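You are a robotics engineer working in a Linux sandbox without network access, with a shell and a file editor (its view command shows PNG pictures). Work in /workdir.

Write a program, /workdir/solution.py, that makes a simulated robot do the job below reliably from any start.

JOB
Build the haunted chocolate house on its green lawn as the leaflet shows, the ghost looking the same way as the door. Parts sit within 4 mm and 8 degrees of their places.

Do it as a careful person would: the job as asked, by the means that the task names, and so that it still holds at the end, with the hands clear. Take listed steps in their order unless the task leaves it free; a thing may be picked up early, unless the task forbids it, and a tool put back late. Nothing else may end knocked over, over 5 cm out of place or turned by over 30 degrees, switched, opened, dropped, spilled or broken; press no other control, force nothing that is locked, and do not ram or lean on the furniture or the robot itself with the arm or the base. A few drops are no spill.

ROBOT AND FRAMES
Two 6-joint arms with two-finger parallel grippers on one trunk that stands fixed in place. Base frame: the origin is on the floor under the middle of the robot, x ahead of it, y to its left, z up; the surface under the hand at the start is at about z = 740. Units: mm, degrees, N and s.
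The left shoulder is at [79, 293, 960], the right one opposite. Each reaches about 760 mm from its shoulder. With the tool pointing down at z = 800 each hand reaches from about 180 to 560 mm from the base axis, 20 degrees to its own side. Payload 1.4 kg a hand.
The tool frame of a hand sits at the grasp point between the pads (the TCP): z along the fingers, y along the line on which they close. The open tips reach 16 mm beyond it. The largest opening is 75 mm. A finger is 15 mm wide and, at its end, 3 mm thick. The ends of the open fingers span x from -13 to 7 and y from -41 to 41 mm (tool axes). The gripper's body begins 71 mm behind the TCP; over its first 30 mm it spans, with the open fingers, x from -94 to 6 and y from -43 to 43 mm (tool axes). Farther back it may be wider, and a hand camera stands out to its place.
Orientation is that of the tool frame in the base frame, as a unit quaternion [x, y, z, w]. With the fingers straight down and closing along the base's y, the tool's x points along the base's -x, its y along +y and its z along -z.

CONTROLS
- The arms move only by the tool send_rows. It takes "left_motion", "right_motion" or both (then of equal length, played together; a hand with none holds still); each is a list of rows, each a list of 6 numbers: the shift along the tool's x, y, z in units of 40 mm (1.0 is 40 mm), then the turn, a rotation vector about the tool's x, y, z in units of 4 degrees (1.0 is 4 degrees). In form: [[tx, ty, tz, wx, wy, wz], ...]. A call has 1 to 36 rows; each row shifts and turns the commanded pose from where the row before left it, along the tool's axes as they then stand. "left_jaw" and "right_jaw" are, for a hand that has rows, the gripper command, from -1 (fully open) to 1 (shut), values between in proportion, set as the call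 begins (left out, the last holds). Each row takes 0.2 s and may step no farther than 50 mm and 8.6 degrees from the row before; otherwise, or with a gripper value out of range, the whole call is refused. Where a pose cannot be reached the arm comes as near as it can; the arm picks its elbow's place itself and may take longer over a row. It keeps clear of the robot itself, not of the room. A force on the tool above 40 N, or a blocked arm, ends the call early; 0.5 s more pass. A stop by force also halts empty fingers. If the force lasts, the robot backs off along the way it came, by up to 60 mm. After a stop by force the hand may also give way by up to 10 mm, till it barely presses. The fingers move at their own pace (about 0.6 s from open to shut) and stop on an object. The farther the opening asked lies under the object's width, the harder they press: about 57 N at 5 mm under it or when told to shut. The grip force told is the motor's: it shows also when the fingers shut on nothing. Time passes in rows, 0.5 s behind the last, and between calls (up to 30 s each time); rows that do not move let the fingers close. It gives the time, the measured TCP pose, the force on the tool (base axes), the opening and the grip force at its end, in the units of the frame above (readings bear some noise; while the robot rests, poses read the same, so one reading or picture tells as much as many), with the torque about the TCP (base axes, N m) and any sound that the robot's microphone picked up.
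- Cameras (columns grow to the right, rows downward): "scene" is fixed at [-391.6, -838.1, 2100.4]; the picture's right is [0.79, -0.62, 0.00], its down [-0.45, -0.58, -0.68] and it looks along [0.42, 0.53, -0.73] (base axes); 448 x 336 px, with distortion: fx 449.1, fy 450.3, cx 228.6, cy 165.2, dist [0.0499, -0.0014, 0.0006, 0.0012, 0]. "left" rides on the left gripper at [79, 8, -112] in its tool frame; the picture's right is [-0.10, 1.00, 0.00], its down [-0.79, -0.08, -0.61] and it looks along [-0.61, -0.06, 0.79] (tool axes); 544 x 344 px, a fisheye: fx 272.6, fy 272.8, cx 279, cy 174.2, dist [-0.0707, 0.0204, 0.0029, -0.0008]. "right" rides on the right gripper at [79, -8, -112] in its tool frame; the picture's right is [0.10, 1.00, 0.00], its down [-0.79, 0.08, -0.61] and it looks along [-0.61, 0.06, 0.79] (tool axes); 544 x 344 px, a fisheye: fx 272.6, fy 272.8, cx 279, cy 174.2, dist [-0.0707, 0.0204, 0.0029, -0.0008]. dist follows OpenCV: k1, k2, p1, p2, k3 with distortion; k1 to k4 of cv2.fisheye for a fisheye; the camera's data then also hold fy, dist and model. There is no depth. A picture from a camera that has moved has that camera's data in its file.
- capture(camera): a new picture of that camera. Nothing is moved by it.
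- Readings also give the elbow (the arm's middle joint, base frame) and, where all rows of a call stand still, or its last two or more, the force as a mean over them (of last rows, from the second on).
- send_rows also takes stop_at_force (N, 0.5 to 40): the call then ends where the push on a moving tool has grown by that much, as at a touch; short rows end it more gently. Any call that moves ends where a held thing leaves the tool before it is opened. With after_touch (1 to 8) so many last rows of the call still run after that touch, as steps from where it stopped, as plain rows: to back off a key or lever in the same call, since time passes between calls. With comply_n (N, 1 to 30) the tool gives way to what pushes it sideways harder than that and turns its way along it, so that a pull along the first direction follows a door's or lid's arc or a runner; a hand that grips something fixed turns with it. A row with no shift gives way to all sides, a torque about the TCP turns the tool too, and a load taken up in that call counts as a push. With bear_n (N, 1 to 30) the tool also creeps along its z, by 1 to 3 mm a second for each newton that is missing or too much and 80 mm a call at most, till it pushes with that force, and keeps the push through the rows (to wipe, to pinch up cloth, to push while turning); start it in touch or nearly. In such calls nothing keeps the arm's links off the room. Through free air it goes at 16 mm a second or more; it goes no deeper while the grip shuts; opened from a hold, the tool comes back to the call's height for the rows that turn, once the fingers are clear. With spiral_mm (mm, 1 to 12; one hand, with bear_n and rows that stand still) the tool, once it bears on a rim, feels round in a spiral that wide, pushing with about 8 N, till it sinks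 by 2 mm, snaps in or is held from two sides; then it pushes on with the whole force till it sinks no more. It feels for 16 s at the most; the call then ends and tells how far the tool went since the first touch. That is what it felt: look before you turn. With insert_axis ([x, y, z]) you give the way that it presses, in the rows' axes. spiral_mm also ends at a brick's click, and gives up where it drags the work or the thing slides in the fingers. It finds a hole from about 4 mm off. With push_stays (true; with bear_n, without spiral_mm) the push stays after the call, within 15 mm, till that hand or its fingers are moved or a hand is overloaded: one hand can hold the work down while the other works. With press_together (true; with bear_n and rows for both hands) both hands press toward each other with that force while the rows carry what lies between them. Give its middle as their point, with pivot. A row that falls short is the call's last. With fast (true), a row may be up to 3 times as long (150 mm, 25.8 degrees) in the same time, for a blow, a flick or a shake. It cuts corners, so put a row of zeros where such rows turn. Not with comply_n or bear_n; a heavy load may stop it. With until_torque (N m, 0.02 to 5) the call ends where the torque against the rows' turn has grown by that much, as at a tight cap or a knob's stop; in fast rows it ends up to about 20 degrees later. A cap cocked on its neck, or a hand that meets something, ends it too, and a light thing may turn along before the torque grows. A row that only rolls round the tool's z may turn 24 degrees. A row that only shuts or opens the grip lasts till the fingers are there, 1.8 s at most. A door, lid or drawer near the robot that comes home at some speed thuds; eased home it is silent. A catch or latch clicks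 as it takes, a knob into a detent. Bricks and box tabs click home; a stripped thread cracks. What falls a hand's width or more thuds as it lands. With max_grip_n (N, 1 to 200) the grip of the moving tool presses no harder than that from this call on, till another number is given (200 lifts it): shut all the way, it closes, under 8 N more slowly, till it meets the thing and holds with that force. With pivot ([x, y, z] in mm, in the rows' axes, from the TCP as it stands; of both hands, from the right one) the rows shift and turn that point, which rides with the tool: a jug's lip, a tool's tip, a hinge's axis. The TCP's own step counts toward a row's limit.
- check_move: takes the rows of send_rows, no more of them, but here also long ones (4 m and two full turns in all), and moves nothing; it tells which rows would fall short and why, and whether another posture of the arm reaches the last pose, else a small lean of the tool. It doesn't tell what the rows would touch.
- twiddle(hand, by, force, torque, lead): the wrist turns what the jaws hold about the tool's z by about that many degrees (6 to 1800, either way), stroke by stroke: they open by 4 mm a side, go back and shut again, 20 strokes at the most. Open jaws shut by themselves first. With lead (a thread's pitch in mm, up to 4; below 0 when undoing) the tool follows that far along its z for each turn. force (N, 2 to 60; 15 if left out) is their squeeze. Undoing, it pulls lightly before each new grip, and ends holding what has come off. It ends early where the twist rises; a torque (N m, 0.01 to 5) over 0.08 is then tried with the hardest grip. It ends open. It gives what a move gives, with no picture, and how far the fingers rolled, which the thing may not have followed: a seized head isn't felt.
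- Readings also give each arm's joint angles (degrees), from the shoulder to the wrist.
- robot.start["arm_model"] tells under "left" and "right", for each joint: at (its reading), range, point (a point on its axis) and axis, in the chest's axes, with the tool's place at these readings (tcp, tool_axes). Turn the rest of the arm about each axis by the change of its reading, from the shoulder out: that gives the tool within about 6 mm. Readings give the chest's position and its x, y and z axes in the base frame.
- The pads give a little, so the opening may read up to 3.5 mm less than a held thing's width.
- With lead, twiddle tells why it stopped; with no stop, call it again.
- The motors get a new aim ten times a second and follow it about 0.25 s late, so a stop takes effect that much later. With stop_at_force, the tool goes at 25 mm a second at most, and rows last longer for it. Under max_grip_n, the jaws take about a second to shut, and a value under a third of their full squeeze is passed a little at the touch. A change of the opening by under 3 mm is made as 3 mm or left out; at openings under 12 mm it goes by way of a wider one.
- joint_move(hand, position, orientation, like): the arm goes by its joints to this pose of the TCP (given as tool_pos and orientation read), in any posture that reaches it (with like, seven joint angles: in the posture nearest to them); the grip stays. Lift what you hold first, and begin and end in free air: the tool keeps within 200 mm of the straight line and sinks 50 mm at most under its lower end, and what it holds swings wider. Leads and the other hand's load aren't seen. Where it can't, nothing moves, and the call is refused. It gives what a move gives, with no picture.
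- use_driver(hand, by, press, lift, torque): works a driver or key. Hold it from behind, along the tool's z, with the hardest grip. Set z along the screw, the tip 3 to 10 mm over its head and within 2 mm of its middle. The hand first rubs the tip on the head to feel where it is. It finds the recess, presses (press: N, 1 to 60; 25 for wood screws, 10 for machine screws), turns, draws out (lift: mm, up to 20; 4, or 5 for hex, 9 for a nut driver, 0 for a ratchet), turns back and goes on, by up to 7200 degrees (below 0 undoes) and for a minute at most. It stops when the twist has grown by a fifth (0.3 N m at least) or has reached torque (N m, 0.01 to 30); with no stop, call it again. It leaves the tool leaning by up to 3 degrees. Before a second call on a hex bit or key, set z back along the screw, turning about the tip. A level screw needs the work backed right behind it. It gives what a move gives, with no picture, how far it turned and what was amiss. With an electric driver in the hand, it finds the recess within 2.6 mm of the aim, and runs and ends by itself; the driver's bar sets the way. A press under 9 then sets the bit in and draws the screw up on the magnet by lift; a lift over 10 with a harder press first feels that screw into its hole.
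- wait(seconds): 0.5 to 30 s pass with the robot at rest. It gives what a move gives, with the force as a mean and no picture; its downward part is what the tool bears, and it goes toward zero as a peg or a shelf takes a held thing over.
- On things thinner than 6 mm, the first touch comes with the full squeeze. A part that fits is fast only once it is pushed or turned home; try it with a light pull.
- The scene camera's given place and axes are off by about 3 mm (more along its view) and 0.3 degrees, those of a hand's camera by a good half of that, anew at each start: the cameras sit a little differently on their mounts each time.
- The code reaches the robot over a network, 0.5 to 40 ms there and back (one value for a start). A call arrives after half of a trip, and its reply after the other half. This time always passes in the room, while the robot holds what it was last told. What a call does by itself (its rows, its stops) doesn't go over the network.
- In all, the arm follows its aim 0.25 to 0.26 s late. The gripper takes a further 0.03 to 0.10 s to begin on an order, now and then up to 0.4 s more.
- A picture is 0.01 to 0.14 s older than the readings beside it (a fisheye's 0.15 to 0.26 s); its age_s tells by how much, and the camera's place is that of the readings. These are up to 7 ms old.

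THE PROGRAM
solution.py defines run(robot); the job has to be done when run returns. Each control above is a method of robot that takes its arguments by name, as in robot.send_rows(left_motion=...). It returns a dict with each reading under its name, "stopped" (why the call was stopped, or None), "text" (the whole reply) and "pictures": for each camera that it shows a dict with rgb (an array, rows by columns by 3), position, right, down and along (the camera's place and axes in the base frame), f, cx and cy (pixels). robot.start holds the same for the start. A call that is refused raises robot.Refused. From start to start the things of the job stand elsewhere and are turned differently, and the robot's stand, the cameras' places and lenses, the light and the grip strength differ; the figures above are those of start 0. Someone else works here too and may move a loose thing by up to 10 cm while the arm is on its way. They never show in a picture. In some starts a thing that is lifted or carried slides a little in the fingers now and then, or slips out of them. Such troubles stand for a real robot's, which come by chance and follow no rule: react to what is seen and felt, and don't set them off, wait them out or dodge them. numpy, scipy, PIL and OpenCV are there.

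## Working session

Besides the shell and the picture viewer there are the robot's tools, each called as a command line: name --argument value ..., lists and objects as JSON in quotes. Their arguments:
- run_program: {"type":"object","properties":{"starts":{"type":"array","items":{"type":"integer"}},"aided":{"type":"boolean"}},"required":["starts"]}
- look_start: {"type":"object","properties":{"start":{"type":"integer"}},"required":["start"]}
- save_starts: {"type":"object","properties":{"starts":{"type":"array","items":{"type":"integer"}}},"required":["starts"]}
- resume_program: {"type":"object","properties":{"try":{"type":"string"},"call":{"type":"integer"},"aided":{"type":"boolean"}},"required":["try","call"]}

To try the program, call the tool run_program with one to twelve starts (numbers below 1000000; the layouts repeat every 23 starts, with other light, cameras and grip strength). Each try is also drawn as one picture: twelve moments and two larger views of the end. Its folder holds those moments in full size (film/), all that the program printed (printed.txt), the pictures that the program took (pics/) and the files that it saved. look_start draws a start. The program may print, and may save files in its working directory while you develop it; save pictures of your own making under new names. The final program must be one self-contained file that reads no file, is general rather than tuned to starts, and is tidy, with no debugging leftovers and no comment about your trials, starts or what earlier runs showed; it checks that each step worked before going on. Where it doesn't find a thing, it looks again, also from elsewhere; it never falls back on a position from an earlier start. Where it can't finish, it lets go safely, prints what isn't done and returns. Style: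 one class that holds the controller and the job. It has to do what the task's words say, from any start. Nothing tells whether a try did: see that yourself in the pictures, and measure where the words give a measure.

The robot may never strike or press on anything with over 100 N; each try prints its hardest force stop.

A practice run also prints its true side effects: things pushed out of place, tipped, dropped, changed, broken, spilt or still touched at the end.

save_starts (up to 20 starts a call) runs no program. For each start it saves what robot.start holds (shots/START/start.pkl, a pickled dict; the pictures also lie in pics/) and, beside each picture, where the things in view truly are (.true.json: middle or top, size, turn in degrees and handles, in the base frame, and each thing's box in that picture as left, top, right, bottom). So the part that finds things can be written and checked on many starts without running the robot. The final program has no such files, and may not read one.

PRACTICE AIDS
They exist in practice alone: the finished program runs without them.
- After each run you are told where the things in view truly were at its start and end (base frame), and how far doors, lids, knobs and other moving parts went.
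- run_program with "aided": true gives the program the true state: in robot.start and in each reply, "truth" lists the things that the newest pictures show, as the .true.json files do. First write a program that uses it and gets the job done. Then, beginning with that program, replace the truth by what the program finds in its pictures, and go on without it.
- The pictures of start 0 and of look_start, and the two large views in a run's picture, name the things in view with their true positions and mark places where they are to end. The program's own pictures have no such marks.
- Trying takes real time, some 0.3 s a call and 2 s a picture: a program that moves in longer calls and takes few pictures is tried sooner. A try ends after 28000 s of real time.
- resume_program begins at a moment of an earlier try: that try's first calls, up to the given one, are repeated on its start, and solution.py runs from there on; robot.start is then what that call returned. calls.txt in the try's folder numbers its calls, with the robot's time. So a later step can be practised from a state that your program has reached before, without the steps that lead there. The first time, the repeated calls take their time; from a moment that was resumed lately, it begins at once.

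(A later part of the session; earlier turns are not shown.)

```bash
cd /workdir && cat src/p2.py
```

```text
# ---------------------------------------------------------------- the job

RACK = (('tombstone', -28, -96), ('tombstone', 28, -96), ('side wall', 0, -48), ('side wall', 0, 0),
        ('door gable', 0, 48), ('moon gable', 0, 96))
LOOSE = ('roof', 'tower', 'spire', 'ghost', 'pumpkin')
TRAYS = ('lawn', 'block')
ROUND = ('tower', 'spire', 'ghost', 'pumpkin')
LEAFLET_AREA = (620, 960), (-200, 480)
SURVEY = ((560, -330, -20), (330, -330, 20), (330, -60, 30), (580, -60, 20),
          (580, 170, -20), (330, 170, -30), (380, 430, 40), (580, 420, -10))
RESTS = {}

# The leaflet's steps: each part with its place (x, y, z, heading) on the lawn; the spire's is on the tower.
STEPS = (('side wall', (-76, 22, 6, 90)), ('side wall', (26, 22, 6, 90)), ('moon gable', (-25, 63, 6, 0)),
         ('door gable', (-25, -19, 6, 0)), ('roof', (-25, 22, 65.3, 0)), ('tower', (80, 32, 6, 0)),
         ('spire', (0, 0, 109, 0)), ('tombstone', (-54, -60, 6, 0)), ('tombstone', (-96, -60, 6, 0)),
         ('pumpkin', (28, -56, 6, 0)), ('ghost', (88, -48, 6, 0)))

# Half the width and the depth of each tab or peg.
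FOOT = {'side wall': (26, 10), 'moon gable': (40, 10), 'door gable': (40, 10), 'tombstone': (13, 10),
        'tower': (20, 10), 'spire': (13.5, 9), 'ghost': (14, 10), 'pumpkin': (11, 10)}

# Grasps: the grasp point, the hand's headings, the width between the pads, the most that they may open beyond it
# and a cost. A tray is pinched by the web between two of its holes.
FACES, EDGES, ALL_ROUND = (0, 180), (90, 270), range(0, 360, 15)
GRASPS = {
    'side wall': [((0, 0, 54), FACES, 8, 24, 0), ((-14, 0, 54), FACES, 8, 24, 0.6), ((14, 0, 54), FACES, 8, 24, 0.6),
                  ((0, 0, 54), EDGES, 72, 3, 4)],
    'moon gable': [((0, 0, 88), FACES, 8, 24, 0)],
    'door gable': [((0, 0, 88), FACES, 8, 24, 0)],
    'tombstone': [((0, 0, 38), FACES, 8, 24, 0), ((0, 0, 47), FACES, 8, 24, 0.7),
                  ((0, 0, 36), EDGES, 30, 24, 0.2)],
    'roof': [((0, 0, 81), EDGES, 19, 24, 0), ((0, 0, 87), FACES, 19, 24, 0.5),
             ((0, 0, 86), (45, 225), 26.5, 24, 1.5), ((0, 0, 86), (135, 315), 26.5, 24, 1.5)],
    'tower': [((0, 0, 100), ALL_ROUND, 40, 24, 0)],
    'spire': [((0, 0, 22), ALL_ROUND, 46, 24, 0)],
    'ghost': [((0, 0, 33), ALL_ROUND, 31, 24, 0)],
    'pumpkin': [((0, 0, 31), ALL_ROUND, 39.5, 24, 0)],
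    'block': [((0, -24, 18), FACES, 39, 5, 0)],
    'lawn': [((46, 32, 16), EDGES, 31, 5, 0.3), ((-54, -39.5, 16), FACES, 32, 5, 0.6),
             ((84.3, -11.6, 16), (5.7, 185.7), 51, 15, 0), ((112, -48, 16), EDGES, 26, 14, 0.3),
             ((88, -72, 16), FACES, 26, 14, 0.3)],
}
LEANS = range(-72, 73, 8)
GRIP, DRAG_GRIP = 30.0, 60.0
HOPELESS, HANDING_ON, DRAG_COST = 40.0, 3.0, 2.5
RISE, DIP, WEB_DEPTH, FREE_AIR = 14.0, 5.0, 7.5, 16.0
DIP_STEPS = np.c_[np.sin(np.arange(1, 13) * np.pi / 3) * np.linspace(1.2, 2.4, 12), np.linspace(2.5, -4, 12)]
WIGGLE = np.array([(0, 2, 0, 0, 0, 1), (-2, 0, 0, 0, -1, 0), (0, -2, 0, 0, 0, -1), (2, 0, 0, 0, 1, 0), (0, 1, 0, 0, 0, -1),
                   (-1, 0, 0, 0, 1, 0), (0, -1, 0, 0, 0, 1), (1, 0, 0, 0, -1, 0), (0, 0, 0, 0, 0, 0)])
ATTEMPTS = 12
WAY_STEPS = np.array([0, 7, 15, 25, 36, 50, 65, 82, 100, 125])
AROUND = turn(Z, np.arange(0, 360, 30))[:, :3, 0]
BEARINGS = box((-1, 0, 1), (-1, 1), (-1, 0.3, 2))
# How far the shoulder lifts at the start and at the end of a way, and how steeply.
ARCHES = [(0, 0, 1)] + [(*lifts, steepness) for steepness in (1, 3) for lifts in
                        ((10, 10), (22, 10), (10, 22), (22, 22), (36, 22), (22, 36), (36, 36), (55, 55))]
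PARKED = np.array([-55.0, -15.0, 115.0, 80.0, 90.0, 0.0])
# The shifts (x, y, heading) that a tray may be dragged by, and the cost of a step to a neighbouring one.
MOVES = np.stack(np.mgrid[-280:81:20, -240:241:20, -180:181:10], -1)
MOVE_COST = length(np.stack(np.mgrid[-1:2, -1:2, -1:2], -1) * [0.12, 0.12, 0.15])
ROW = np.array([40, 40, 40, 4, 4, 4])

FACE = np.array([(-5.5, -13, 43), (5.5, -13, 43), (0, -14.7, 33)])
FACINGS = np.arange(-180, 180, 2.0)
DRIFT = np.array([1.3, 1.3, 1.8, 0.25, 0.25, 0.22])
JOLT = np.array([4, 4, 4, 1, 1, 1])
OUTLINE_ERROR = np.diag(np.square([0.12, 0.12, 0.12, 0.1, 0.1, 0.1]))


def spread(*deviations):
    return np.diag(np.square(deviations, dtype=float))


def list_grasps(kind):
    """All grasps of a thing, with the tool's pose in its frame. On a tray the fingertips reach into its holes."""
    grasps, tip = [], skin(gripper_bodies(0.0)[-1], 2.0)
    tools = turn(Y, LEANS) @ DOWN
    for tool, points in zip(tools, apply(tools, tip)) if kind in TRAYS else ():
        sunk = points[points[:, 2] < points[:, 2].min() + WEB_DEPTH]
        tool[:3, 3] = -(sunk[:, 0].min() + sunk[:, 0].max()) / 2, 0, -sunk[:, 2].max()
    for point, headings, width, spare, cost in GRASPS.get(kind, ()):
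        for heading, (lean, tool) in itertools.product(headings, zip(LEANS, tools)):
            grasps.append(Record(point=point, pose=shift(*point) @ turn(Z, heading) @ tool, width=width, spare=spare,
                                 cost=cost + (lean / 35) ** 2 + 9 * (kind in TRAYS and lean > 0), failures=0))
    return grasps


class Builder:
    """Finds the parts, moves the arms and builds the house."""

    def __init__(self, robot):
        self.robot = robot
        self.reply = robot.start
        self.frames = []
        self.covariance = np.zeros((0, 0))
        self.arms = {hand: self.add_arm(hand) for hand in SIDE}
        self.watcher, self.resting, self.edge = None, True, 340.0
        self.things = []
        self.lawn, self.block, self.leaflet, self.tips = map(self.add_thing, (*TRAYS, 'leaflet', 'fingertips'))
        for kind, x, y in RACK:
            self.add_thing(kind, self.block, shift(x, y, 8), spread(0.4, 0.4, 0.1, 0.4, 0.1, 0.3))
        for kind in LOOSE:
            self.add_thing(kind)
        self.steps, self.block_home = [], None
        for kind, spot in STEPS:
            parts = [thing for thing in self.things if thing.kind == kind]
            part = parts[sum(step[0].kind == kind for step in self.steps)]
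            self.steps.append((part, self.steps[-1][0] if kind == 'spire' else self.lawn, spot))

    # ------------------------------------------------------------ what is known: a tree of uncertain frames

    def add_frame(self, parent, pose, covariance, **more):
        size = len(self.covariance)
        frame = Record(parent=parent, pose=pose, span=slice(size, size + 6), arm=None)
        vars(frame).update(more)
        self.covariance = np.pad(self.covariance, (0, 6))
        self.covariance[frame.span, frame.span] = covariance
        self.frames.append(frame)
        return frame

    def add_arm(self, hand):
        """An arm with its errors. At the start they leave the tool's place as it is read."""
        tool = self.read_tool(hand)
        arm = Record(hand=hand, command=tool, joints=arm_joints(hand, tool), offsets=np.zeros(6), held=None, grasp=None,
                     gap=self.reply[hand + '_finger_gap'], table=np.array([5.0, 0.26, -0.45], np.float32), parked=False)
        arm.mount = between(tool, self.camera_pose(self.reply['pictures'][hand]))
        arm.mount[:3, 3] = CAMERA_PLACE * [1, SIDE[hand], 1]
        arm.base = self.add_frame(None, np.eye(4), spread(3.5, 3.5, 3, 0.3, 0.7, 0.3))
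        arm.chain = self.add_frame(arm.base, np.eye(4), spread(0.6, 1, 0.6, 3.2, 1.8, 1.8), arm=arm)
        arm.flange = self.add_frame(arm.chain, shift(1, 0, -3), spread(2.5, 2.5, 3.5, 0.4, 0.4, 0.4))
        arm.tool = self.add_frame(arm.flange, np.eye(4), spread(*DRIFT))
        arm.camera = self.add_frame(arm.tool, arm.mount, spread(1.4, 1.4, 1.8, 0.17, 0.17, 0.17))
        pose, rates = self.relative(None, arm.chain)
        change, first = np.eye(len(self.covariance)), arm.base.span.start
        change[first:first + 3, first + 3:] = -pose[:3, :3] @ rates[:3, first + 3:]
        self.covariance = change @ self.covariance @ change.T
        return arm

    def add_thing(self, kind, parent=None, pose=None, covariance=0.0):
        thing = self.add_frame(parent, pose, covariance, kind=kind, number=len(self.things), shape=MODELS[kind],
                               support=0.0, shown=0, missed=False, attempts=0, face=np.zeros(len(FACINGS)),
                               grasps=list_grasps(kind))
        self.things.append(thing)
        return thing

    def read_tool(self, hand):
        pose = shift(*self.reply[hand + '_tool_pos'])
        pose[:3, :3] = Rotation.from_quat(self.reply[hand + '_orientation']).as_matrix()
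        return pose

    @staticmethod
    def camera_pose(picture):
        pose = shift(*picture['position'])
        pose[:3, :3] = Rotation.from_matrix(np.array([picture[k] for k in ('right', 'down', 'along')]).T).as_matrix()
        return pose

    def locate(self, frame):
        """A frame's pose in the room, and the small step in the room's axes that each error gives it."""
        if frame is None:
            return np.eye(4), np.zeros((6, len(self.covariance)))
        pose, rates = self.locate(frame.parent)
        if frame.arm:
            arm = frame.arm
            *joints, pose = pose @ np.array(arm_frames(arm.hand, arm.joints + arm.offsets))
            rates[:, frame.span] = np.transpose([adjoint(joint)[:, 3 + axis] for joint, axis in zip(joints, JOINT_AXES)])
            rates[:, frame.span] *= joint_signs(arm.hand)
        else:
            pose = pose @ frame.pose
            rates[:, frame.span] = adjoint(pose)
        return pose, rates

    def place(self, frame):
        if frame is None:
            return np.eye(4)
        own = arm_frames(frame.arm.hand, frame.arm.joints + frame.arm.offsets)[-1] if frame.arm else frame.pose
        return self.place(frame.parent) @ own

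    def relative(self, base, frame):
        """A frame's pose in another, and the small step in its own axes that each error gives it."""
        (base_pose, base_rates), (pose, rates) = self.locate(base), self.locate(frame)
        return between(base_pose, pose), adjoint(np.linalg.inv(pose)) @ (rates - base_rates)

    def known(self, frame):
        return frame is None or (frame.pose is not None and self.known(frame.parent))

    def family(self, thing):
        return [thing] + [member for child in self.things if child.parent is thing for member in self.family(child)]

    def correct(self, errors):
        for frame in self.frames:
            if frame.arm:
                frame.arm.offsets = frame.arm.offsets + errors[frame.span]
            elif frame.pose is not None and errors[frame.span].any():
                frame.pose = frame.pose @ as_pose(errors[frame.span])

    def remember(self):
        return ([(frame.parent, frame.pose) for frame in self.frames], [arm.offsets for arm in self.arms.values()],
                self.covariance.copy())

    def restore(self, memory):
        for frame, (parent, pose) in zip(self.frames, memory[0]):
            frame.parent, frame.pose = parent, pose
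        for arm, offsets in zip(self.arms.values(), memory[1]):
            arm.offsets = offsets
        self.covariance = memory[2].copy()

    def loosen(self, frame, covariance):
        self.covariance[frame.span, frame.span] += covariance

    def renew(self, frame, kept, covariance):
        """Keeps a part of a frame's error, given as a matrix, and adds a new one."""
        self.covariance[frame.span] = kept @ self.covariance[frame.span]
        self.covariance[:, frame.span] = self.covariance[:, frame.span] @ kept.T
        self.loosen(frame, covariance)

    def reset(self, frame, parent, pose, covariance):
        frame.parent, frame.pose = parent, pose
        self.renew(frame, np.zeros((6, 6)), covariance)

    def hand_over(self, thing, parent):
        """Makes a thing move with another frame from now on."""
        thing.pose, rates = self.relative(parent, thing)
        thing.parent = parent
        change = np.eye(len(self.covariance))
        change[thing.span] = rates
        self.covariance = change @ self.covariance @ change.T

    def follow(self, arm, joints):
        """Takes new joint readings. The part of the arm's error that holds for one posture fades as the arm moves."""
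        moved = length(joints - arm.joints)
        kept = np.exp(-moved / 60) * (0.7 + 0.3 * np.exp(-moved))
        arm.joints = joints
        arm.tool.pose = as_pose(kept * as_step(arm.tool.pose))
        self.renew(arm.tool, kept * np.eye(6), spread(*DRIFT) * (1 - kept ** 2))

    def take_readings(self, reply):
        self.reply = reply
        for arm in self.arms.values():
            arm.gap = reply[arm.hand + '_finger_gap']
            self.follow(arm, arm_joints(arm.hand, self.read_tool(arm.hand)))

    def body(self, arm, joints):
        """An arm in a posture, as models with their poses."""
        frames = arm.base.pose @ np.array(arm_frames(arm.hand, joints + arm.offsets))
        frames[-1] = self.tool_at(arm, joints)
        return [(shape, frames[k]) for k, shape in LINKS.items()] + [(gripper(round(arm.gap)), frames[-1])]

    # ------------------------------------------------------------ seeing

    def make_view(self, arm, picture):
        """A picture with the odds of each colour, and the parts of the robot that may hide something in it."""
        other, camera = self.arms[OTHER[arm.hand]], self.place(arm.camera)
        screens = [(gripper(round(arm.gap)), self.place(arm.tool))] + self.body(other, other.joints)
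        rgb = picture['rgb'].astype(np.float32)
        view = Record(arm=arm, joints=arm.joints, lens=picture, rgb=rgb,
                      screens=[(shape, between(camera, pose)) for shape, pose in screens])
        shade = shades(cv2.GaussianBlur(rgb, (0, 0), 0.8))
        view.table = self.table_shade(view, shade)
        shade -= view.table
        odds = np.stack([likeness(shade, colour) ** 7 / COLOUR_VOLUME[colour] for colour in COLOUR.values()])
        view.odds = odds / (odds.sum(0) + 2.0)
        return view

    def table_shade(self, view, shade):
        """The commonest light wooden shade where the table should show; it gives the picture's exposure and cast."""
        height, width = shade.shape[:2]
        pixels = np.stack(np.meshgrid(np.arange(4, width, 8), np.arange(4, height, 8)), -1).reshape(-1, 2)
        rays, camera = to_rays(view.lens, pixels), self.place(view.arm.camera)
        heading = rays @ camera[:3, :3].T
        spots = camera[:3, 3] + heading * ((TABLE - camera[2, 3]) / np.minimum(heading[:, 2], -0.01))[:, None]
        values = shade[pixels[:, 1], pixels[:, 0]]
        bare = ((np.abs(spots[:, 0] - 450) < 250) & (np.abs(spots[:, 1]) < 650) & (rays[:, 2] > 0.55)
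                & np.isinf(self.cast(view, rays)[0]) & (values[:, 1] > 0.05) & (values[:, 2] < -0.25) & (values[:, 0] > 4.3))
        if bare.sum() >= 20:
            values = values[bare]
            alike = length((values[:, None, 1:] - values[:, 1:]) / (0.03, 0.05)) < 1
            values = values[alike[alike.sum(1).argmax()]]
< truncated lines 281-309 >
...ength(apply(pose, points))))
        owner, points, pixels, normals, crease, wall, inner, depth = map(np.concatenate, zip(*parts))
        framed = self.framed(view, pixels) & (inner != COLOUR['wood'])
        framed &= (inner != COLOUR['hole']) | (wall < 0.3) | (wall > 2.5)  # a sliver of a hole's wall blurs its rim
        line = Record(owner=owner, crease=crease, points=points, pixels=pixels, normals=normals, inner=inner, depth=depth)
        line = self.select(line, framed)
        probes = line.pixels + np.array([-2.0, 0.7, 2.5])[:, None, None] * line.normals
        depth, colour, owner = (values.reshape(3, -1) for values in self.cast(view, to_rays(view.lens, probes.reshape(-1, 2))))
        line.outer = np.where(colour[2] == COLOUR['wood'], -1, colour[2])
        own = (owner[0] == line.owner) & (colour[0] == line.inner)
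        free = ((colour[1:] != line.inner) & ((depth[1:] > line.depth - 3) | (owner[1:] == line.owner))).all(0)
        free = np.where(line.crease, (owner[2] == line.owner) & (np.abs(depth[1] - line.depth) < 3), free)
        alike = (line.inner == COLOUR['grey']) & (line.outer == COLOUR['hole'])
        return self.select(line, own & free & ~alike & (colour[1] == colour[2]) & (colour[2] != COLOUR['black']))

    @staticmethod
    def select(line, chosen):
        return Record(**{name: values[chosen] for name, values in vars(line).items()})

    def members(self, view, line):
        """For each thing on an outline: the thing, its points' places in the outline, its pose and its error rates."""
        for number in np.unique(line.owner):
            thing = self.things[number]
            yield (thing, line.owner == number, *self.relative(view.arm.camera, thing))

    def align(self, view, line):
        """Searches the likely errors, the most telling first, for those that lay an outline on its colours.

        Returns them with the match (up to 1).
        """
        line = self.select(line, np.unique(np.linspace(0, len(line.owner) - 1, 120).astype(int)))
        rates = np.zeros((len(line.owner), 2, len(self.covariance)))
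        for _, own, pose, errors in self.members(view, line):
            rates[own] = pixel_rates(view.lens, pose, line.points[own]) @ errors
        across = (rates * line.normals[..., None]).sum(1)
        sizes, shapes = np.linalg.eigh(across @ self.covariance @ across.T)
        sizes, shapes = np.sqrt(np.maximum(sizes[:-7:-1], 1e-9)), shapes[:, :-7:-1]
        modes = self.covariance @ across.T @ shapes / sizes
        moves, sizes = rates @ modes, sizes / np.sqrt(len(shapes))
        hollow = line.inner == COLOUR['hole']
        colour, normals = np.where(hollow, line.outer, line.inner), np.where(hollow[:, None], -line.normals, line.normals)
        height, width = view.rgb.shape[:2]

        def match(amounts, apart):
            pixels = line.pixels + np.einsum('pak,nk->npa', moves, amounts)
            total = 0
            for offset in (-apart, -apart / 2, apart / 2, apart):
                column, row = np.moveaxis(np.rint(pixels + offset * normals).astype(int), -1, 0)
                total = total - np.sign(offset) * view.odds[colour, row.clip(0, height - 1), column.clip(0, width - 1)]
            return total.mean(1) / 2 - 0.006 * (amounts ** 2).sum(1)

        amounts = np.zeros(len(sizes))
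        rough = float(np.clip(1.5 * sizes[2], 3, 10))
        for pair, apart, span in (([0, 1], rough, 3.3), ([2, 3], rough, 3.0), ([0, 1], 4, 1.0), ([4, 5], 3, 3.0),
                                  ([2, 3], 3, 1.0), ([0, 1], 3, 0.3)):
            counts = np.minimum(span * sizes[pair] / (apart / 3), 22).astype(int)
            trials = np.tile(amounts, ((2 * counts + 1).prod(), 1))
            trials[:, pair] += list(itertools.product(*(np.linspace(-span, span, 2 * n + 1) * (n > 0) for n in counts)))
            amounts = trials[match(trials, apart).argmax()]
        return modes @ amounts, match(amounts[None], 3)[0]

    def fit(self, view, things):
        """Updates everything with the edges of these things. Returns the share of their outline that was met."""
        for thing in things:
            thing.support, thing.shown = 0.0, 0
        line = self.outline(view, things)
        if len(line.owner) < 10:
            return 0.0
        errors, _ = self.align(view, line)
        self.correct(errors)
        size = len(errors)
        for reach in (6, 3, 2):
            line = self.outline(view, things)
            if len(line.owner) < 10:
                return 0.0
            misses, quality = find_edges(view, line.pixels, line.normals, line.inner, line.outer, reach)
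            members = [(thing, own, (pixel_rates(view.lens, pose, line.points[own]) * line.normals[own, :, None]).sum(1), rates)
                       for thing, own, pose, rates in self.members(view, line)]
            left, change = misses.copy(), np.zeros(size)
            for tolerance in (reach / 2, reach / 3, reach / 5):
                weights = np.where(quality > 0.08, quality, 0) / (1 + (left / tolerance) ** 2) ** 2 / 0.35 ** 2
                information, pull = np.zeros((size, size)), np.zeros(size)
                for _, own, across, rates in members:
                    weighted = across.T * weights[own]
                    damping = np.linalg.inv(np.eye(6) + weighted @ across @ OUTLINE_ERROR)
                    information += rates.T @ damping @ weighted @ across @ rates
                    pull += rates.T @ damping @ weighted @ misses[own]
                after = np.linalg.solve(np.eye(size) + self.covariance @ information, self.covariance)
                change = after @ (pull + information @ errors) - errors
                for _, own, across, rates in members:
                    left[own] = misses[own] - across @ rates @ change
            self.correct(change)
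            errors = errors + change
        self.covariance = (after + after.T) / 2
        met = (quality > 0.12) & (np.abs(left) < 1.0)
        for thing, own, _, _ in members:
            thing.support, thing.shown = met[own].mean(), own.sum()
        view.fits = getattr(view, 'fits', []) + [(line, misses, quality, left)]
        return met.mean()

    def try_fit(self, view, thing, enough):
        """Fits a thing and all that it carries; keeps the result only if enough of the outline is met."""
        memory = self.remember()
        support = self.fit(view, self.family(thing))
        if support < enough:
            self.restore(memory)
        return support

    def calibrate(self, view):
        """Finds how the camera sits on its hand from the open fingertips in its picture."""
        without_tips = Record(**dict(vars(view), screens=[(dark(gripper_bodies(OPEN, 2.0)[:-2]), view.screens[0][1])]))
        self.reset(self.tips, view.arm.tool, np.eye(4), spread(0.7, 0.2, 0.7, 0.3, 0.3, 0.3))
        self.try_fit(without_tips, self.tips, 0.5)
        self.reset(self.tips, None, None, 0.0)

    def read_face(self, view, ghost):
        """Adds up, for every way that the ghost may look, how dark the places of its eyes and mouth are."""
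        pose = between(self.place(view.arm.camera), self.place(ghost))
        spots = apply(turn(Z, FACINGS), FACE)
        outward = unit(spots * [1, 1, 0]) @ pose[:3, :3].T
        seen = apply(pose, spots)
        depth, _, owner = self.cast(view, unit(seen).reshape(-1, 3))
        facing = -(unit(seen) * outward).sum(-1)
        weight = np.clip(4 * facing - 0.6, 0, 1) * (owner == ghost.number).reshape(facing.shape)
        bright = cv2.GaussianBlur(shades(view.rgb)[..., 0], (0, 0), max(0.5, 350 / length(pose[:3, 3])))
        above, centre, below = (sample(bright, to_pixels(view.lens, apply(pose, spots + [0, 0, z]))) for z in (5.5, 0, -5.5))
        weight *= self.framed(view, to_pixels(view.lens, seen))
        ghost.face += (weight * (np.clip(np.minimum(above, below) - centre, 0, 0.8) - 0.04)).sum(1)

    def candidates(self, thing, views):
        """Poses on the table at which the thing's colours show in these views, the best first."""
        members = [(member.shape, between(self.place(thing), self.place(member))) for member in self.family(thing)]
        inside = np.vstack([apply(pose, (corners + corners.mean(0)) / 2) for shape, pose in members
                            for corners, colour in shape.pieces[:shape.bodies] if colour != 'wood'])
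        corners = np.vstack([apply(pose, shape.corners) for shape, pose in members])
        colours = sorted({colour for shape, _ in members for colour in shape.colours} - {COLOUR['wood']})
        thing.pose = None
        maps = []
        for view in views:
            self.follow(view.arm, view.joints)
            rows, columns = np.mgrid[1:view.rgb.shape[0]:3, 1:view.rgb.shape[1]:3]
            pixels = np.c_[columns.ravel(), rows.ravel()]
            _, colour, _ = self.cast(view, to_rays(view.lens, pixels))
            bare = ((colour < 0) & (length(pixels - (view.lens['cx'], view.lens['cy'])) < 268)).reshape(rows.shape)
            odds = cv2.blur(view.odds[colours].sum(0), (3, 3))[rows, columns]
            maps.append((np.linalg.inv(self.place(view.arm.camera)), view.lens, np.pad(np.dstack([odds * bare, bare]),
                                                                                       ((1, 1), (1, 1), (0, 0)))))
        found = []
        for rest in RESTS.get(thing.kind, [np.eye(4)]):
            inner, outer = apply(rest, inside), apply(rest, corners)
            inner = inner[np.linspace(0, len(inner) - 1, 16).astype(int)]
            outer = outer[(outer @ AROUND.T).argmax(0)]
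            outer = outer * [1, 1, 0] + [0, 0, inner[:, 2].mean()] + AROUND * (8 + 0.2 * (outer * AROUND).sum(1))[:, None]
            stride = 0.22 * np.ptp(outer[:, :2], axis=0).min() if thing.kind in ROUND else 0.12 * np.ptp(outer[:, :2], axis=0).min()
            area = LEAFLET_AREA if thing is self.leaflet else WORK_AREA
            grid = np.stack(np.meshgrid(np.arange(*area[0], stride), np.arange(*area[1], stride), TABLE), -1).reshape(-1, 3)
            for yaw in self.yaws(thing, rest, 30):
                points = (grid[:, None] + apply(turn(Z, yaw), np.vstack([inner, outer]))).astype(np.float32)
                total = sum(sample(image.astype(np.float32), (to_pixels(lens, apply(camera.astype(np.float32), points)) + 2) / 3)
                            for camera, lens, image in maps)
                within, without = total[:, :len(inner)].sum(1), total[:, len(inner):].sum(1)
                score = within[:, 0] / (within[:, 1] + 0.3 * len(inner)) - without[:, 0] / (without[:, 1] + 1)
                found += [(score[k], shift(*grid[k]) @ turn(Z, yaw), rest, stride) for k in np.argsort(-score)[:40]]
        best = []
        for score, stand, rest, stride in sorted(found, key=lambda entry: -entry[0]):
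            if score > 0.08 and all(length((stand - other)[:3, 3]) > 3 * stride or rest is not other_rest
                                    for other, other_rest, _ in best):
                best.append((stand, rest, stride))
        return best[:4]

    def yaws(self, thing, rest, step):
        if thing is self.leaflet:
            return np.arange(-120, -59, step)
        upright = rest[2, 2] > 0.99
        return np.arange(0, 1 if thing.kind in ROUND and upright else 180 if thing.kind == 'roof' and upright else 360, step)

    def suppose(self, thing, stand, rest, stride):
        """Puts a thing on the table in the mind, about a stride from where it may be."""
        spin = 0 if thing.kind in ROUND and rest[2, 2] > 0.99 else 7
        carry = adjoint(np.linalg.inv(rest))
        self.reset(thing, None, stand @ rest, carry @ spread(stride, stride, 0.3, 0.1, 0.1, spin) @ carry.T)
        thing.face = np.zeros(len(FACINGS))

    def seek(self, thing, views):
        """Finds a thing on the table in these views. It stays unknown unless its outline is met well."""
        thing.parent, thing.pose = None, np.eye(4)
        guesses = self.candidates(thing, views)
        blank, best = self.remember(), (0.0, None)
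        for stand, rest, stride in guesses:
            self.suppose(thing, stand, rest, stride)
            sizes = []
            for view in views:
                self.follow(view.arm, view.joints)
                sizes.append(len(self.outline(view, self.family(thing)).owner))
            ranked = [views[k] for k in np.argsort(sizes)[::-1] if sizes[k] >= 12]
            if not ranked:
                continue
            self.follow(ranked[0].arm, ranked[0].joints)
            matches = []
            for yaw in self.yaws(thing, rest, 15):
                self.suppose(thing, shift(*stand[:3, 3]) @ turn(Z, yaw), rest, stride)
                line = self.outline(ranked[0], self.family(thing), spacing=7.0)
                if len(line.owner) >= 6:
                    errors, match = self.align(ranked[0], line)
                    matches.append((match, thing.pose @ as_pose(errors[thing.span] * [1, 1, 0, 0, 0, 1]) if rest[2, 2] > 0.99
                                    else thing.pose))
            for _, pose in sorted(matches, key=lambda entry: -entry[0])[:3]:
                self.suppose(thing, pose @ np.linalg.inv(rest), rest, stride)
                met = shown = 0
                for view in ranked[:5]:
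                    self.follow(view.arm, view.joints)
                    support = self.try_fit(view, thing, 0.55)
                    count = sum(member.shown for member in self.family(thing))
                    met, shown = met + support * count, shown + count
                if met / (shown + 8) > best[0]:
                    best = met / (shown + 8), self.remember()
                self.restore(blank)
            self.restore(blank)
            if best[0] > 0.7:
                break
        thing.trust = best[0]
        if best[0] > 0.5:
            self.restore(best[1])
            thing.missed = False
        else:
            self.restore(blank)
        self.take_readings(self.reply)
        return thing.pose is not None

    def find_edge(self, views):
        """Finds where the table begins: before that the pictures show something else, or nothing."""
        xs = np.arange(WORK_AREA[0][0], 400, 3.0)
        grid = np.stack(np.meshgrid(xs, np.arange(-400, 501, 10.0), TABLE), -1)[:, :, 0]
        votes = np.full(grid.shape[:2], -0.02)
        for view in views:
            self.follow(view.arm, view.joints)
            rays = unit(apply(np.linalg.inv(self.place(view.arm.camera)), grid))
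            pixels = to_pixels(view.lens, rays)
            bare = self.framed(view, pixels) & (self.cast(view, rays.reshape(-1, 3))[1] < 0).reshape(votes.shape)
            votes += bare * (sample(view.odds[COLOUR['table']], pixels) - 0.3)
        self.take_readings(self.reply)
        feet = [apply(thing.pose, thing.shape.corners)[:, 0].min() for thing in self.things
                if thing.parent is None and thing.pose is not None]
        self.edge = min(xs[np.cumsum(votes.sum(0)).argmin()] + 3, *feet)
```

```bash
cd /workdir && sed -n 278,312p src/p2.py
```

```text
            values = values[bare]
            alike = length((values[:, None, 1:] - values[:, 1:]) / (0.03, 0.05)) < 1
            values = values[alike[alike.sum(1).argmax()]]
            view.arm.table = np.r_[np.percentile(values[:, 0], 70), values[:, 1:].mean(0)].astype(np.float32)
        return view.arm.table

    def cast(self, view, rays):
        """The depth, the colour and the number of the thing that each ray meets first (-1: none, or the robot)."""
        camera = self.place(view.arm.camera)
        depth = np.min([first_hits(shape, pose, rays)[0] for shape, pose in view.screens], 0)
        colour, owner = np.where(np.isinf(depth), -1, COLOUR['black']), np.full(len(rays), -1)
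        for number, thing in enumerate(self.things):
            if self.known(thing):
                reach, piece = first_hits(thing.shape, between(camera, self.place(thing)), rays)
                nearer = reach < depth
                depth[nearer], colour[nearer], owner[nearer] = reach[nearer], thing.shape.colours[piece[nearer]], number
        return depth, colour, owner

    @staticmethod
    def framed(view, pixels):
        inside = ((pixels > 5) & (pixels < np.array(view.rgb.shape[1::-1]) - 6)).all(-1)
        return inside & (length(pixels - (view.lens['cx'], view.lens['cy'])) < 268)

    def outline(self, view, things, spacing=4.0):
        """The points where the picture should show a border between two colours on these things."""
        camera, parts = self.place(view.arm.camera), []
        for thing in things:
            pose = between(camera, self.place(thing))
            points, pixels, normals, piece, crease = contour(thing.shape, pose, view.lens, spacing)
            wall = ((pixels - to_pixels(view.lens, apply(pose, points - [0, 0, 10]))) * normals).sum(1)
            parts.append((np.full(len(points), thing.number), points, pixels, normals, crease, wall,
                          thing.shape.colours[piece], length(apply(pose, points))))
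        owner, points, pixels, normals, crease, wall, inner, depth = map(np.concatenate, zip(*parts))
        framed = self.framed(view, pixels) & (inner != COLOUR['wood'])
        framed &= (inner != COLOUR['hole']) | (wall < 0.3) | (wall > 2.5)  # a sliver of a hole's wall blurs its rim
```

```bash
cd /workdir && cat src/p3.py
```

```text
    def look(self, arm, trusting=False):
        """Takes a picture at rest and follows every thing that it should show.

        A trusting look refines what another has just made sure of.
        """
        if not self.resting:
            self.take_readings(self.robot.wait(seconds=0.5))
            self.resting = True
        view = self.make_view(arm, self.robot.capture(camera=arm.hand)['pictures'][arm.hand])
        for thing in self.things:
            if thing is not self.leaflet and self.known(thing) and (thing.parent is None or self.in_hand(thing)):
                self.try_fit(view, thing, 0.45) if trusting else self.track(view, thing)
        return view

    def in_hand(self, thing):
        return any(thing is arm.held for arm in self.arms.values())

    def track(self, view, thing):
        """Fits a thing where it was, or where it has slid if that meets clearly more of its outline."""
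        before, family = self.remember(), self.family(thing)
        support = self.try_fit(view, thing, 0.45)
        seen = [(member.support, member.shown) for member in family]
        if any(member.shown for member in family) and support < 0.85:
            steady, enough = self.remember(), max(0.6, support + 0.12)
            self.restore(before)
            self.loosen(thing, self.slack(thing))
            self.loosen(view.arm.tool, spread(*JOLT) * (thing is self.lawn))
            slid = self.try_fit(view, thing, enough)
            if slid >= enough:
                support = slid
            else:
                self.restore(steady)
                for member, values in zip(family, seen):
                    member.support, member.shown = values
        if thing is self.lawn and thing.shown > 60:
            thing.missed = thing.support < 0.45
        elif support >= 0.45 or thing is not self.lawn and sum(member.shown for member in family) > 25:
            thing.missed = support < 0.45
        if thing.kind == 'ghost' and support >= 0.45:
            self.read_face(view, thing)

    def slack(self, thing):
        """How a thing may have slid or leaned: on the table, between the fingers or in its place."""
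        if thing.parent is None:
            axes = np.kron(np.eye(2), thing.pose[:3, :3].T)
            return axes @ spread(6, 6, 0, 0, 0, 0 if thing.kind in ROUND else 4) @ axes.T
        if self.in_hand(thing):
            axes = adjoint(np.linalg.inv(thing.pose))
            return axes @ spread(1.5, 0.3, 1.5, 0.3, 4, 0.3) @ axes.T + spread(0, 0, 4, 0, 0, 0)
        return spread(3, 5, 3, 3, 3, 3) if thing.kind == 'roof' else spread(1, 1, 3, 3, 3, 0.3)

    # ------------------------------------------------------------ planning

    def joints_for(self, arm, tools):
        """The joint readings at which the tool truly has these poses."""
        nominal = np.linalg.inv(arm.base.pose) @ tools @ np.linalg.inv(arm.flange.pose @ arm.tool.pose)
        return arm_joints(arm.hand, nominal) - arm.offsets

    def tool_at(self, arm, joints):
        return arm.base.pose @ arm_frames(arm.hand, joints + arm.offsets)[-1] @ arm.flange.pose @ arm.tool.pose

    def obstacles(self, *without):
        """All that stands about, as models with their poses."""
        left_out = {member.number for thing in (*without, *(arm.held for arm in self.arms.values())) if thing
                    for member in self.family(thing)}
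        found = [(LEAFLET_SPACE if thing is self.leaflet else thing.shape, self.place(thing))
                 for thing in self.things if self.known(thing) and thing.number not in left_out]
        if self.leaflet.pose is None:
            found.append((UNSEEN_LEAFLET, np.eye(4)))
        if self.lawn.pose is None or self.block.pose is None:
            found.append((UNSEEN_SPACE, shift(z=50 * (self.lawn.pose is None and len(self.family(self.lawn)) > 3))))
        return found + [(ROBOT_SLAB, np.eye(4)), (BACK_CORNERS, shift(self.edge))]

    def table_room(self, thing, poses, shares=(1,)):
        """The room about a thing's foot at these poses on the table, to what else stands there and to its edge."""
        (near, far), (right, left) = WORK_AREA
        grid = np.stack(np.meshgrid(np.arange(near, far, 4.0), np.arange(right, left, 4.0), TABLE + np.array([3, 16])), -1)
        room = distances(self.obstacles(thing) + [(DROP, shift(self.edge - 9))], grid).min(-1)
        points = apply(poses, np.vstack([rim(thing.shape) * share for share in shares]))
        return sample(np.pad(room, 1, constant_values=-FAR), (points[..., :2] - (near, right)) / 4 + 1).min(-1)

    def bulk(self, thing, pose):
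        """A thing at a pose as obstacles to the fingers; they may reach into a tray's holes."""
        return [(member.shape, pose @ between(self.place(thing), self.place(member)))
                for member in self.family(thing) if member.kind not in TRAYS]

    @staticmethod
    def load(thing, pose):
        """Points on a thing that lies in the hand at this pose."""
        return apply(pose, SKINS[thing.kind]) if thing else NO_LOAD

    def clearance(self, arm, joints, gap, obstacles, load=NO_LOAD):
        """The room left about the arm and its load in each of these postures."""
        frames = arm.base.pose @ np.array(arm_frames(arm.hand, joints + arm.offsets))
        elbow, bend, wrist = frames[2:5, :, :3, 3]
        links = np.stack([(elbow + bend) / 2, (elbow + 3 * bend) / 4, bend, wrist, wrist + 40 * frames[4, :, :3, 0]], 1)
        room = np.minimum(distances(obstacles, links), links[..., 2] - TABLE).min(1) - 42
        return np.minimum(room, hand_room(self.tool_at(arm, joints), gap, obstacles, load))

    def way_out(self, arm, tool, gap, obstacles, load=NO_LOAD, upright=False):
        """The best straight way from a pose into free air, as its cost and its shift; None if there is none."""
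        up, back = np.array([0, 0, 1.0]), -tool[:3, 2]
        aside = np.vstack([0.2 * AROUND[::3], 0.6 * AROUND])
        headings = unit(np.vstack([up, back, up + back, up + aside] if not upright else [up]))
        poses = np.tile(tool, (len(headings), len(WAY_STEPS), 1, 1))
        poses[..., :3, 3] += headings[:, None] * WAY_STEPS[:, None]
        joints = self.joints_for(arm, poses)
        reached = np.minimum.accumulate(joint_room(joints), axis=1) > 1
        if not reached.any():
            return None
        clear = np.full(reached.shape, -FAR)
        clear[reached] = self.clearance(arm, joints[reached], gap, obstacles, load)
        ways = []
        for heading, room, postures in zip(headings, clear, joints):
            safe = np.minimum.accumulate(room) > min(room[0], 3) - 0.4
            for k in np.flatnonzero(safe & (room >= FREE_AIR) & (WAY_STEPS >= 35)):
                cost = (6 / (room[1:k + 1].clip(0, 12) + 1)).sum() / 5 + 1 - heading[2] + abs(WAY_STEPS[k] - 65) / 150
                ways.append((cost, heading * WAY_STEPS[k], postures[k]))
        for cost, way, posture in sorted(ways, key=lambda way: way[0])[:25]:
            if self.in_free_air(arm, posture, gap, obstacles, load):
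                return cost, way
        return None

    def in_free_air(self, arm, posture, gap, obstacles, load):
        """Whether the shoulder can lift the hand clear of everything from here."""
        lifted = posture - np.outer([0, 2, 4, 7, 10, 14, 19], [0, 1, 0, 0, 0, 0])
        return self.clearance(arm, lifted, gap, obstacles, load).min() >= FREE_AIR - 2

    def opening(self, arm, thing, pose, grasp):
        """The opening that leaves the fingers most room about a thing at this pose, and that room."""
        joints, others = self.joints_for(arm, pose @ grasp.pose)[None], self.obstacles(thing)
        own = self.bulk(thing, pose)
        gaps = np.unique(np.minimum(grasp.width + np.minimum([24, 16, 10, 6], grasp.spare), OPEN))
        rooms = [min(self.clearance(arm, joints, gap, others)[0] - 1.5, self.clearance(arm, joints, gap, own)[0] + 0.5,
                     (gap - grasp.width) / 2) + gap / 100 for gap in gaps]
        if self.clearance(arm, joints, grasp.width, others)[0] < 2.5:
            return gaps[-1], 0.0
        return gaps[np.argmax(rooms)], max(rooms)

    def berth(self, arm, thing, pose, grasp):
        """How a hand comes to a thing at this pose and leaves, empty and loaded; None if it can't."""
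        tool = pose @ grasp.pose
        joint_margin = joint_room(self.joints_for(arm, tool))
        if not joint_margin > 2:
            return None
        gap, room = self.opening(arm, thing, pose, grasp)
        if room < 1.5:
            return None
        others, dragged = self.obstacles(thing), thing.kind in TRAYS
        empty = self.way_out(arm, tool, gap, others + self.bulk(thing, pose), upright=dragged)
        loaded = empty if dragged else empty and self.way_out(arm, shift(z=RISE) @ tool, grasp.width, others,
                                                              self.load(thing, np.linalg.inv(grasp.pose)))
        if not loaded:
            return None
        sight = np.linspace((tool @ arm.mount)[:3, 3], tool[:3, 3] - [0, 0, 0 if dragged else 15], 40)[:-4]
        hidden = distances(others, sight).min() < 0
        return Record(gap=gap, empty=empty[1], loaded=loaded[1],
                      cost=3 / room + 8 / joint_margin + empty[0] + loaded[0] + 2 * hidden)

    def plan(self, thing, path, goals, margin=3.0):
        """The best hand and grasp to take a thing along a path and on to one of the goals; None if there is none."""
        grasps, options = thing.grasps, []
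        poses = np.array([grasp.pose for grasp in grasps])
        for arm in self.arms.values():
            tools = np.array([*path, *goals])[:, None] @ poses
            rooms = np.minimum(*(joint_room(self.joints_for(arm, shift(z=z) @ tools)) for z in (0, 2 * RISE)))
            first, last = rooms[:len(path)].min(0), rooms[len(path):]
            for goal, k in zip(*np.nonzero(np.minimum(first, last) > margin)):
                cost = grasps[k].cost + grasps[k].failures + 0.3 * arm.parked
                options.append((cost + 8 / first[k] + 8 / last[goal, k], cost, arm.hand, k, goal))
        berths, plans, tried = {}, [], set()
        for _, cost, hand, k, goal in sorted(options):
            arm, ends = self.arms[hand], []
            if len(plans) >= 6 or len(berths) > 400 or plans and len(berths) > 80:
                break
            if (hand, k) in tried:
                continue
            for end in (goals[goal], path[0]):
                key = hand, np.round(end @ poses[k], 1).tobytes()
                if key not in berths:
                    berths[key] = self.berth(arm, thing, end, grasps[k])
                if not berths[key]:
                    break
                ends.append(berths[key])
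            else:
                tried.add((hand, k))
                postures = self.joints_for(arm, path @ poses[k])
                if self.clearance(arm, postures, grasps[k].width, self.obstacles(thing))[1:].min(initial=FAR) > 6:
                    cost += ends[0].cost + ends[1].cost
                    plans.append(Record(arm=arm, thing=thing, grasp=grasps[k], start=ends[1], cost=cost))
        return min(plans, key=lambda plan: plan.cost, default=None)

    def strain(self, thing, poses, costs=0.0, obstacles=()):
        """A rough cost of holding a thing at these poses, by pose, arm and grasp; grasps that come to the same are one."""
        grasps = np.array([grasp.pose for grasp in thing.grasps])
        useful = np.isfinite(costs + np.zeros(len(grasps)))
        strain = np.full((len(poses), 2, len(grasps)), HOPELESS)
        tools = np.array(poses)[:, None] @ grasps[useful]
        free = (distances(obstacles, apply(tools, HAND_BACK[:, :3])) - HAND_BACK[:, 3]).min(-1) > 12 if obstacles else 1
        for k, arm in enumerate(self.arms.values()):
            strain[:, k, useful] = 10 / (free * joint_room(self.joints_for(arm, tools)) - 4).clip(10 / HOPELESS)
        headings = 1 if thing.kind in ('door gable', 'ghost') else len(GRASPS[thing.kind][0][1])
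        return (strain + costs).reshape(len(poses), -1, headings, len(LEANS)).min(2).reshape(len(poses), -1)

    def grasp_costs(self, thing, pose):
        """What each grasp costs, with the room that it leaves to the hand among the parts on the lawn."""
        built = self.bulk(self.lawn, self.lawn.pose) + [(self.lawn.shape, self.lawn.pose)]
        rooms = [hand_room(pose @ grasp.pose, grasp.width + 8, built) if grasp.cost < 5 else 0 for grasp in thing.grasps]
        return np.array([grasp.cost + 8 / (min(room, 12) - 2) if room > 3 else np.inf
                         for grasp, room in zip(thing.grasps, rooms)])

    def effort(self, lawns, blocks):
        """How hard the steps left would be for each pose of the lawn, and each of the block while the gables are taken."""
        memory, total = self.remember(), np.zeros((len(lawns), len(blocks)))
        for thing, base, spot in self.steps:
            if not self.seated(thing, base, spot):
                seat = self.seats(thing, spot)[0]
                goal = self.place(base) @ seat
                placing = self.strain(thing, lawns @ between(self.lawn.pose, goal), self.grasp_costs(thing, goal),
                                      self.obstacles(thing, self.lawn) if thing.kind == 'tombstone' else ())
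                racked = thing.parent is self.block
                taking = self.strain(thing, blocks @ thing.pose if racked and 'gable' in thing.kind else [self.place(thing)])
                total += (placing[:, None] + taking.clip(max=HOPELESS if racked else HANDING_ON)).min(-1).clip(max=HOPELESS)
                thing.parent, thing.pose = base, seat
        self.restore(memory)
        return total

    def drag_path(self, tray, cost_at):
        """The poses along which to drag a tray to where the given cost and the way cost least; one pose if it stays."""
        poses = turn(Z, MOVES[..., 2]) @ shift(*-tray.pose[:3, 3]) @ tray.pose
        poses[..., :3, 3] = tray.pose[:3, 3] + MOVES * [1, 1, 0]
        here = tuple(np.argwhere(~MOVES.any(-1))[0])
        room = self.table_room(tray, poses.reshape(-1, 4, 4)).reshape(poses.shape[:3])
        free = room > min(9, room[here] - 1)
        free[free] = self.strain(tray, poses[free], [np.inf if grasp.cost > 1.2 else 0 for grasp in tray.grasps]).min(1) < 8
        free[here] = True
        regions, _ = ndimage.label(free, np.ones((3, 3, 3)))
        ends = (regions == regions[here]) & ~(MOVES % (40, 40, 20) if tray is self.lawn else 0 * MOVES).any(-1)
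        costs, crowding = np.full(room.shape, np.inf), 1 / room.clip(3, 30) - 1 / 30
        costs[ends] = cost_at(poses[ends]) + 20 * crowding[ends]
        costs[here] -= DRAG_COST
        ahead = costs
        for _ in range(40):
            onward = ndimage.grey_erosion(ahead, structure=-MOVE_COST, mode='constant', cval=np.inf) + 3 * crowding
            ahead = np.where(free, np.minimum(costs, onward), np.inf)
        path, ahead = [here], np.pad(ahead, 1, constant_values=np.inf)
        while costs[path[-1]] > ahead[tuple(np.add(path[-1], 1))]:
            onward = ahead[tuple(slice(k, k + 3) for k in path[-1])] + np.where(MOVE_COST > 0, MOVE_COST, np.inf)
            path.append(tuple(np.add(path[-1], np.unravel_index(onward.argmin(), onward.shape)) - 1))
        return poses[tuple(np.transpose(path))]

    def route(self, arm, start, goal, required=True):
        """Postures from one in free air to another, over an arch as high as the things between them need."""
        other = self.arms[OTHER[arm.hand]]
        obstacles, load = self.obstacles() + self.body(other, other.joints), self.load(arm.held, arm.held and arm.held.pose)
        if other.held:
            obstacles.append((other.held.shape, self.place(other.held)))
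        best, lift = (-np.inf, None), np.eye(6)[1]
        for first, second, steepness in ARCHES:
            corners = [start, *[start - first * lift] * steepness, *[goal - second * lift] * steepness, goal]
            path = BPoly(np.array(corners)[:, None], [0, 1])(np.linspace(0, 1, 41))
            if joint_room(path[1:-1]).min() >= min(0, *joint_room(path[[0, -1]])):
                room = self.clearance(arm, path, arm.gap, obstacles, load)
                spots = self.tool_at(arm, path)[:, :3, 3]
                needed = np.minimum(*(min(room[end], FREE_AIR) - 3 + 0.12 * length(spots - spots[end]) for end in (0, -1)))
                spare = (room - needed.clip(max=25)).min()
                if spare >= 0:
                    return path
                best = max(best, (spare, path), key=lambda entry: entry[0])
        if required and best[0] < -9:
            raise RuntimeError('there is no clear way')
        return best[1] if required else None

    # ------------------------------------------------------------ moving

    def play(self, arm, postures, gap=None, pressing=False, **options):
        """Sends one row for each posture, and takes the readings. Returns how far the tool trails, in its own axes."""
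        poses = [arm.command, *arm_frames(arm.hand, np.array(postures))[-1]]
        rows = [(as_step(between(*pair)) / ROW).tolist() for pair in zip(poses, poses[1:])]
        if not np.isfinite(rows).all():
            raise RuntimeError('a pose is out of reach')
        self.resting = arm.parked = False
        if gap is not None:
            options[arm.hand + '_jaw'] = float(np.clip(1 - 2 * gap / OPEN, -1, 1))
        for first in range(0, len(rows), 36):
            self.take_readings(self.robot.send_rows(**{arm.hand + '_motion': rows[first:first + 36]}, **options))
            arm.command, tool = poses[min(first + 36, len(rows))], self.read_tool(arm.hand)
            lag = as_step(between(arm.command, tool))
            if self.reply['stopped'] or length(lag[:3]) > 25:
                arm.command = tool
                raise RuntimeError('the arm was stopped')
        if not pressing:
            arm.command = arm.command @ as_pose(0.3 * lag.clip(-JOLT, JOLT))
        return lag

    def posture(self, arm):
        return arm_joints(arm.hand, arm.command)

    @staticmethod
    def paced(arm, path, speed=1.0):
        """Postures a row apart along a path, gentle at both ends. At speed 1 a row is 40 mm or 8 degrees."""
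        if not np.isfinite(path).all():
            raise RuntimeError('a pose is out of reach')
        poses = arm_frames(arm.hand, path)[-1]
        steps = np.array([as_step(between(*pair)) for pair in zip(poses, poses[1:])])
        sizes = length(steps[:, :3]) / 40, length(steps[:, 3:]) / 8, np.abs(np.diff(path, axis=0)).max(1) / 9
        run = np.r_[0, np.cumsum(np.max(sizes, 0) + 1e-6)]
        for count in itertools.count(1):
            pace = np.minimum(np.minimum(np.arange(count), np.arange(count)[::-1]) + 1, 3) / 3
            if pace.sum() * speed >= run[-1]:
                return list(np.transpose([np.interp(np.cumsum(pace) / pace.sum() * run[-1], run, column)
                                          for column in path.T]))

    def straight(self, arm, start, end, speed):
        """Postures a row apart on the straight line between two poses of the tool."""
        step = as_step(between(start, end))
        poses = np.array([start @ as_pose(share * step) for share in np.linspace(0, 1, 12)])
        return self.paced(arm, self.joints_for(arm, poses), speed)

    def slide(self, arm, tool, speed=0.5, **options):
        postures = self.straight(arm, self.tool_at(arm, self.posture(arm)), tool, speed)
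        return self.play(arm, postures + postures[-1:], **options)

    def lead(self, arm, aim, tolerance, spot=np.eye(4)):
        """Leads a spot on the held thing, or else the tool, by sight to where aim() wants it."""
        frame = arm.held or arm.tool
        for _ in range(5):
            goal = aim()
            miss = between(goal, self.place(frame) @ spot)[:3, 3]
            if (np.abs(miss) < tolerance).all():
                return
            if length(miss) < 6:
                arm.command = self.read_tool(arm.hand)
            self.slide(arm, goal @ between(self.place(frame) @ spot, self.place(arm.tool)), 0.4)
            self.look_holding(arm) if arm.held else self.look(arm)

    def relax(self, arm):
        """Takes the command back to where the tool is, so that it presses on nothing."""
        self.play(arm, self.paced(arm, np.array([self.posture(arm), arm.joints]), 0.4), pressing=True)

    def leave(self, arm):
        """Takes the hand, with what it holds, into free air."""
        load, start = self.load(arm.held, arm.held and arm.held.pose), self.posture(arm)
        obstacles, tool = self.obstacles(), self.tool_at(arm, start)
        if self.in_free_air(arm, start, arm.gap, obstacles, load):
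            return
        raised = shift(z=RISE * (self.clearance(arm, start[None], arm.gap, obstacles, load)[0] < 1)) @ tool
        way = self.way_out(arm, raised, arm.gap, obstacles, load)
        end = shift(*(way[1] if way else unit([0, 0, 1] - tool[:3, 2]) * 30)) @ raised
        self.play(arm, self.straight(arm, tool, raised, 0.25) + self.straight(arm, raised, end, 0.5))

    def travel(self, arm, joints, gap=None, alone=True):
        """Brings an arm to a posture in free air, as a rule with the other arm out of its way."""
        self.watcher = None
        if alone:
            self.park(self.arms[OTHER[arm.hand]])
        self.leave(arm)
        postures = self.paced(arm, self.route(arm, self.posture(arm), joints))
        self.play(arm, postures + postures[-1:], gap)

    def park(self, arm):
        if not arm.parked:
            self.travel(arm, PARKED, alone=False)
            arm.parked = True
```

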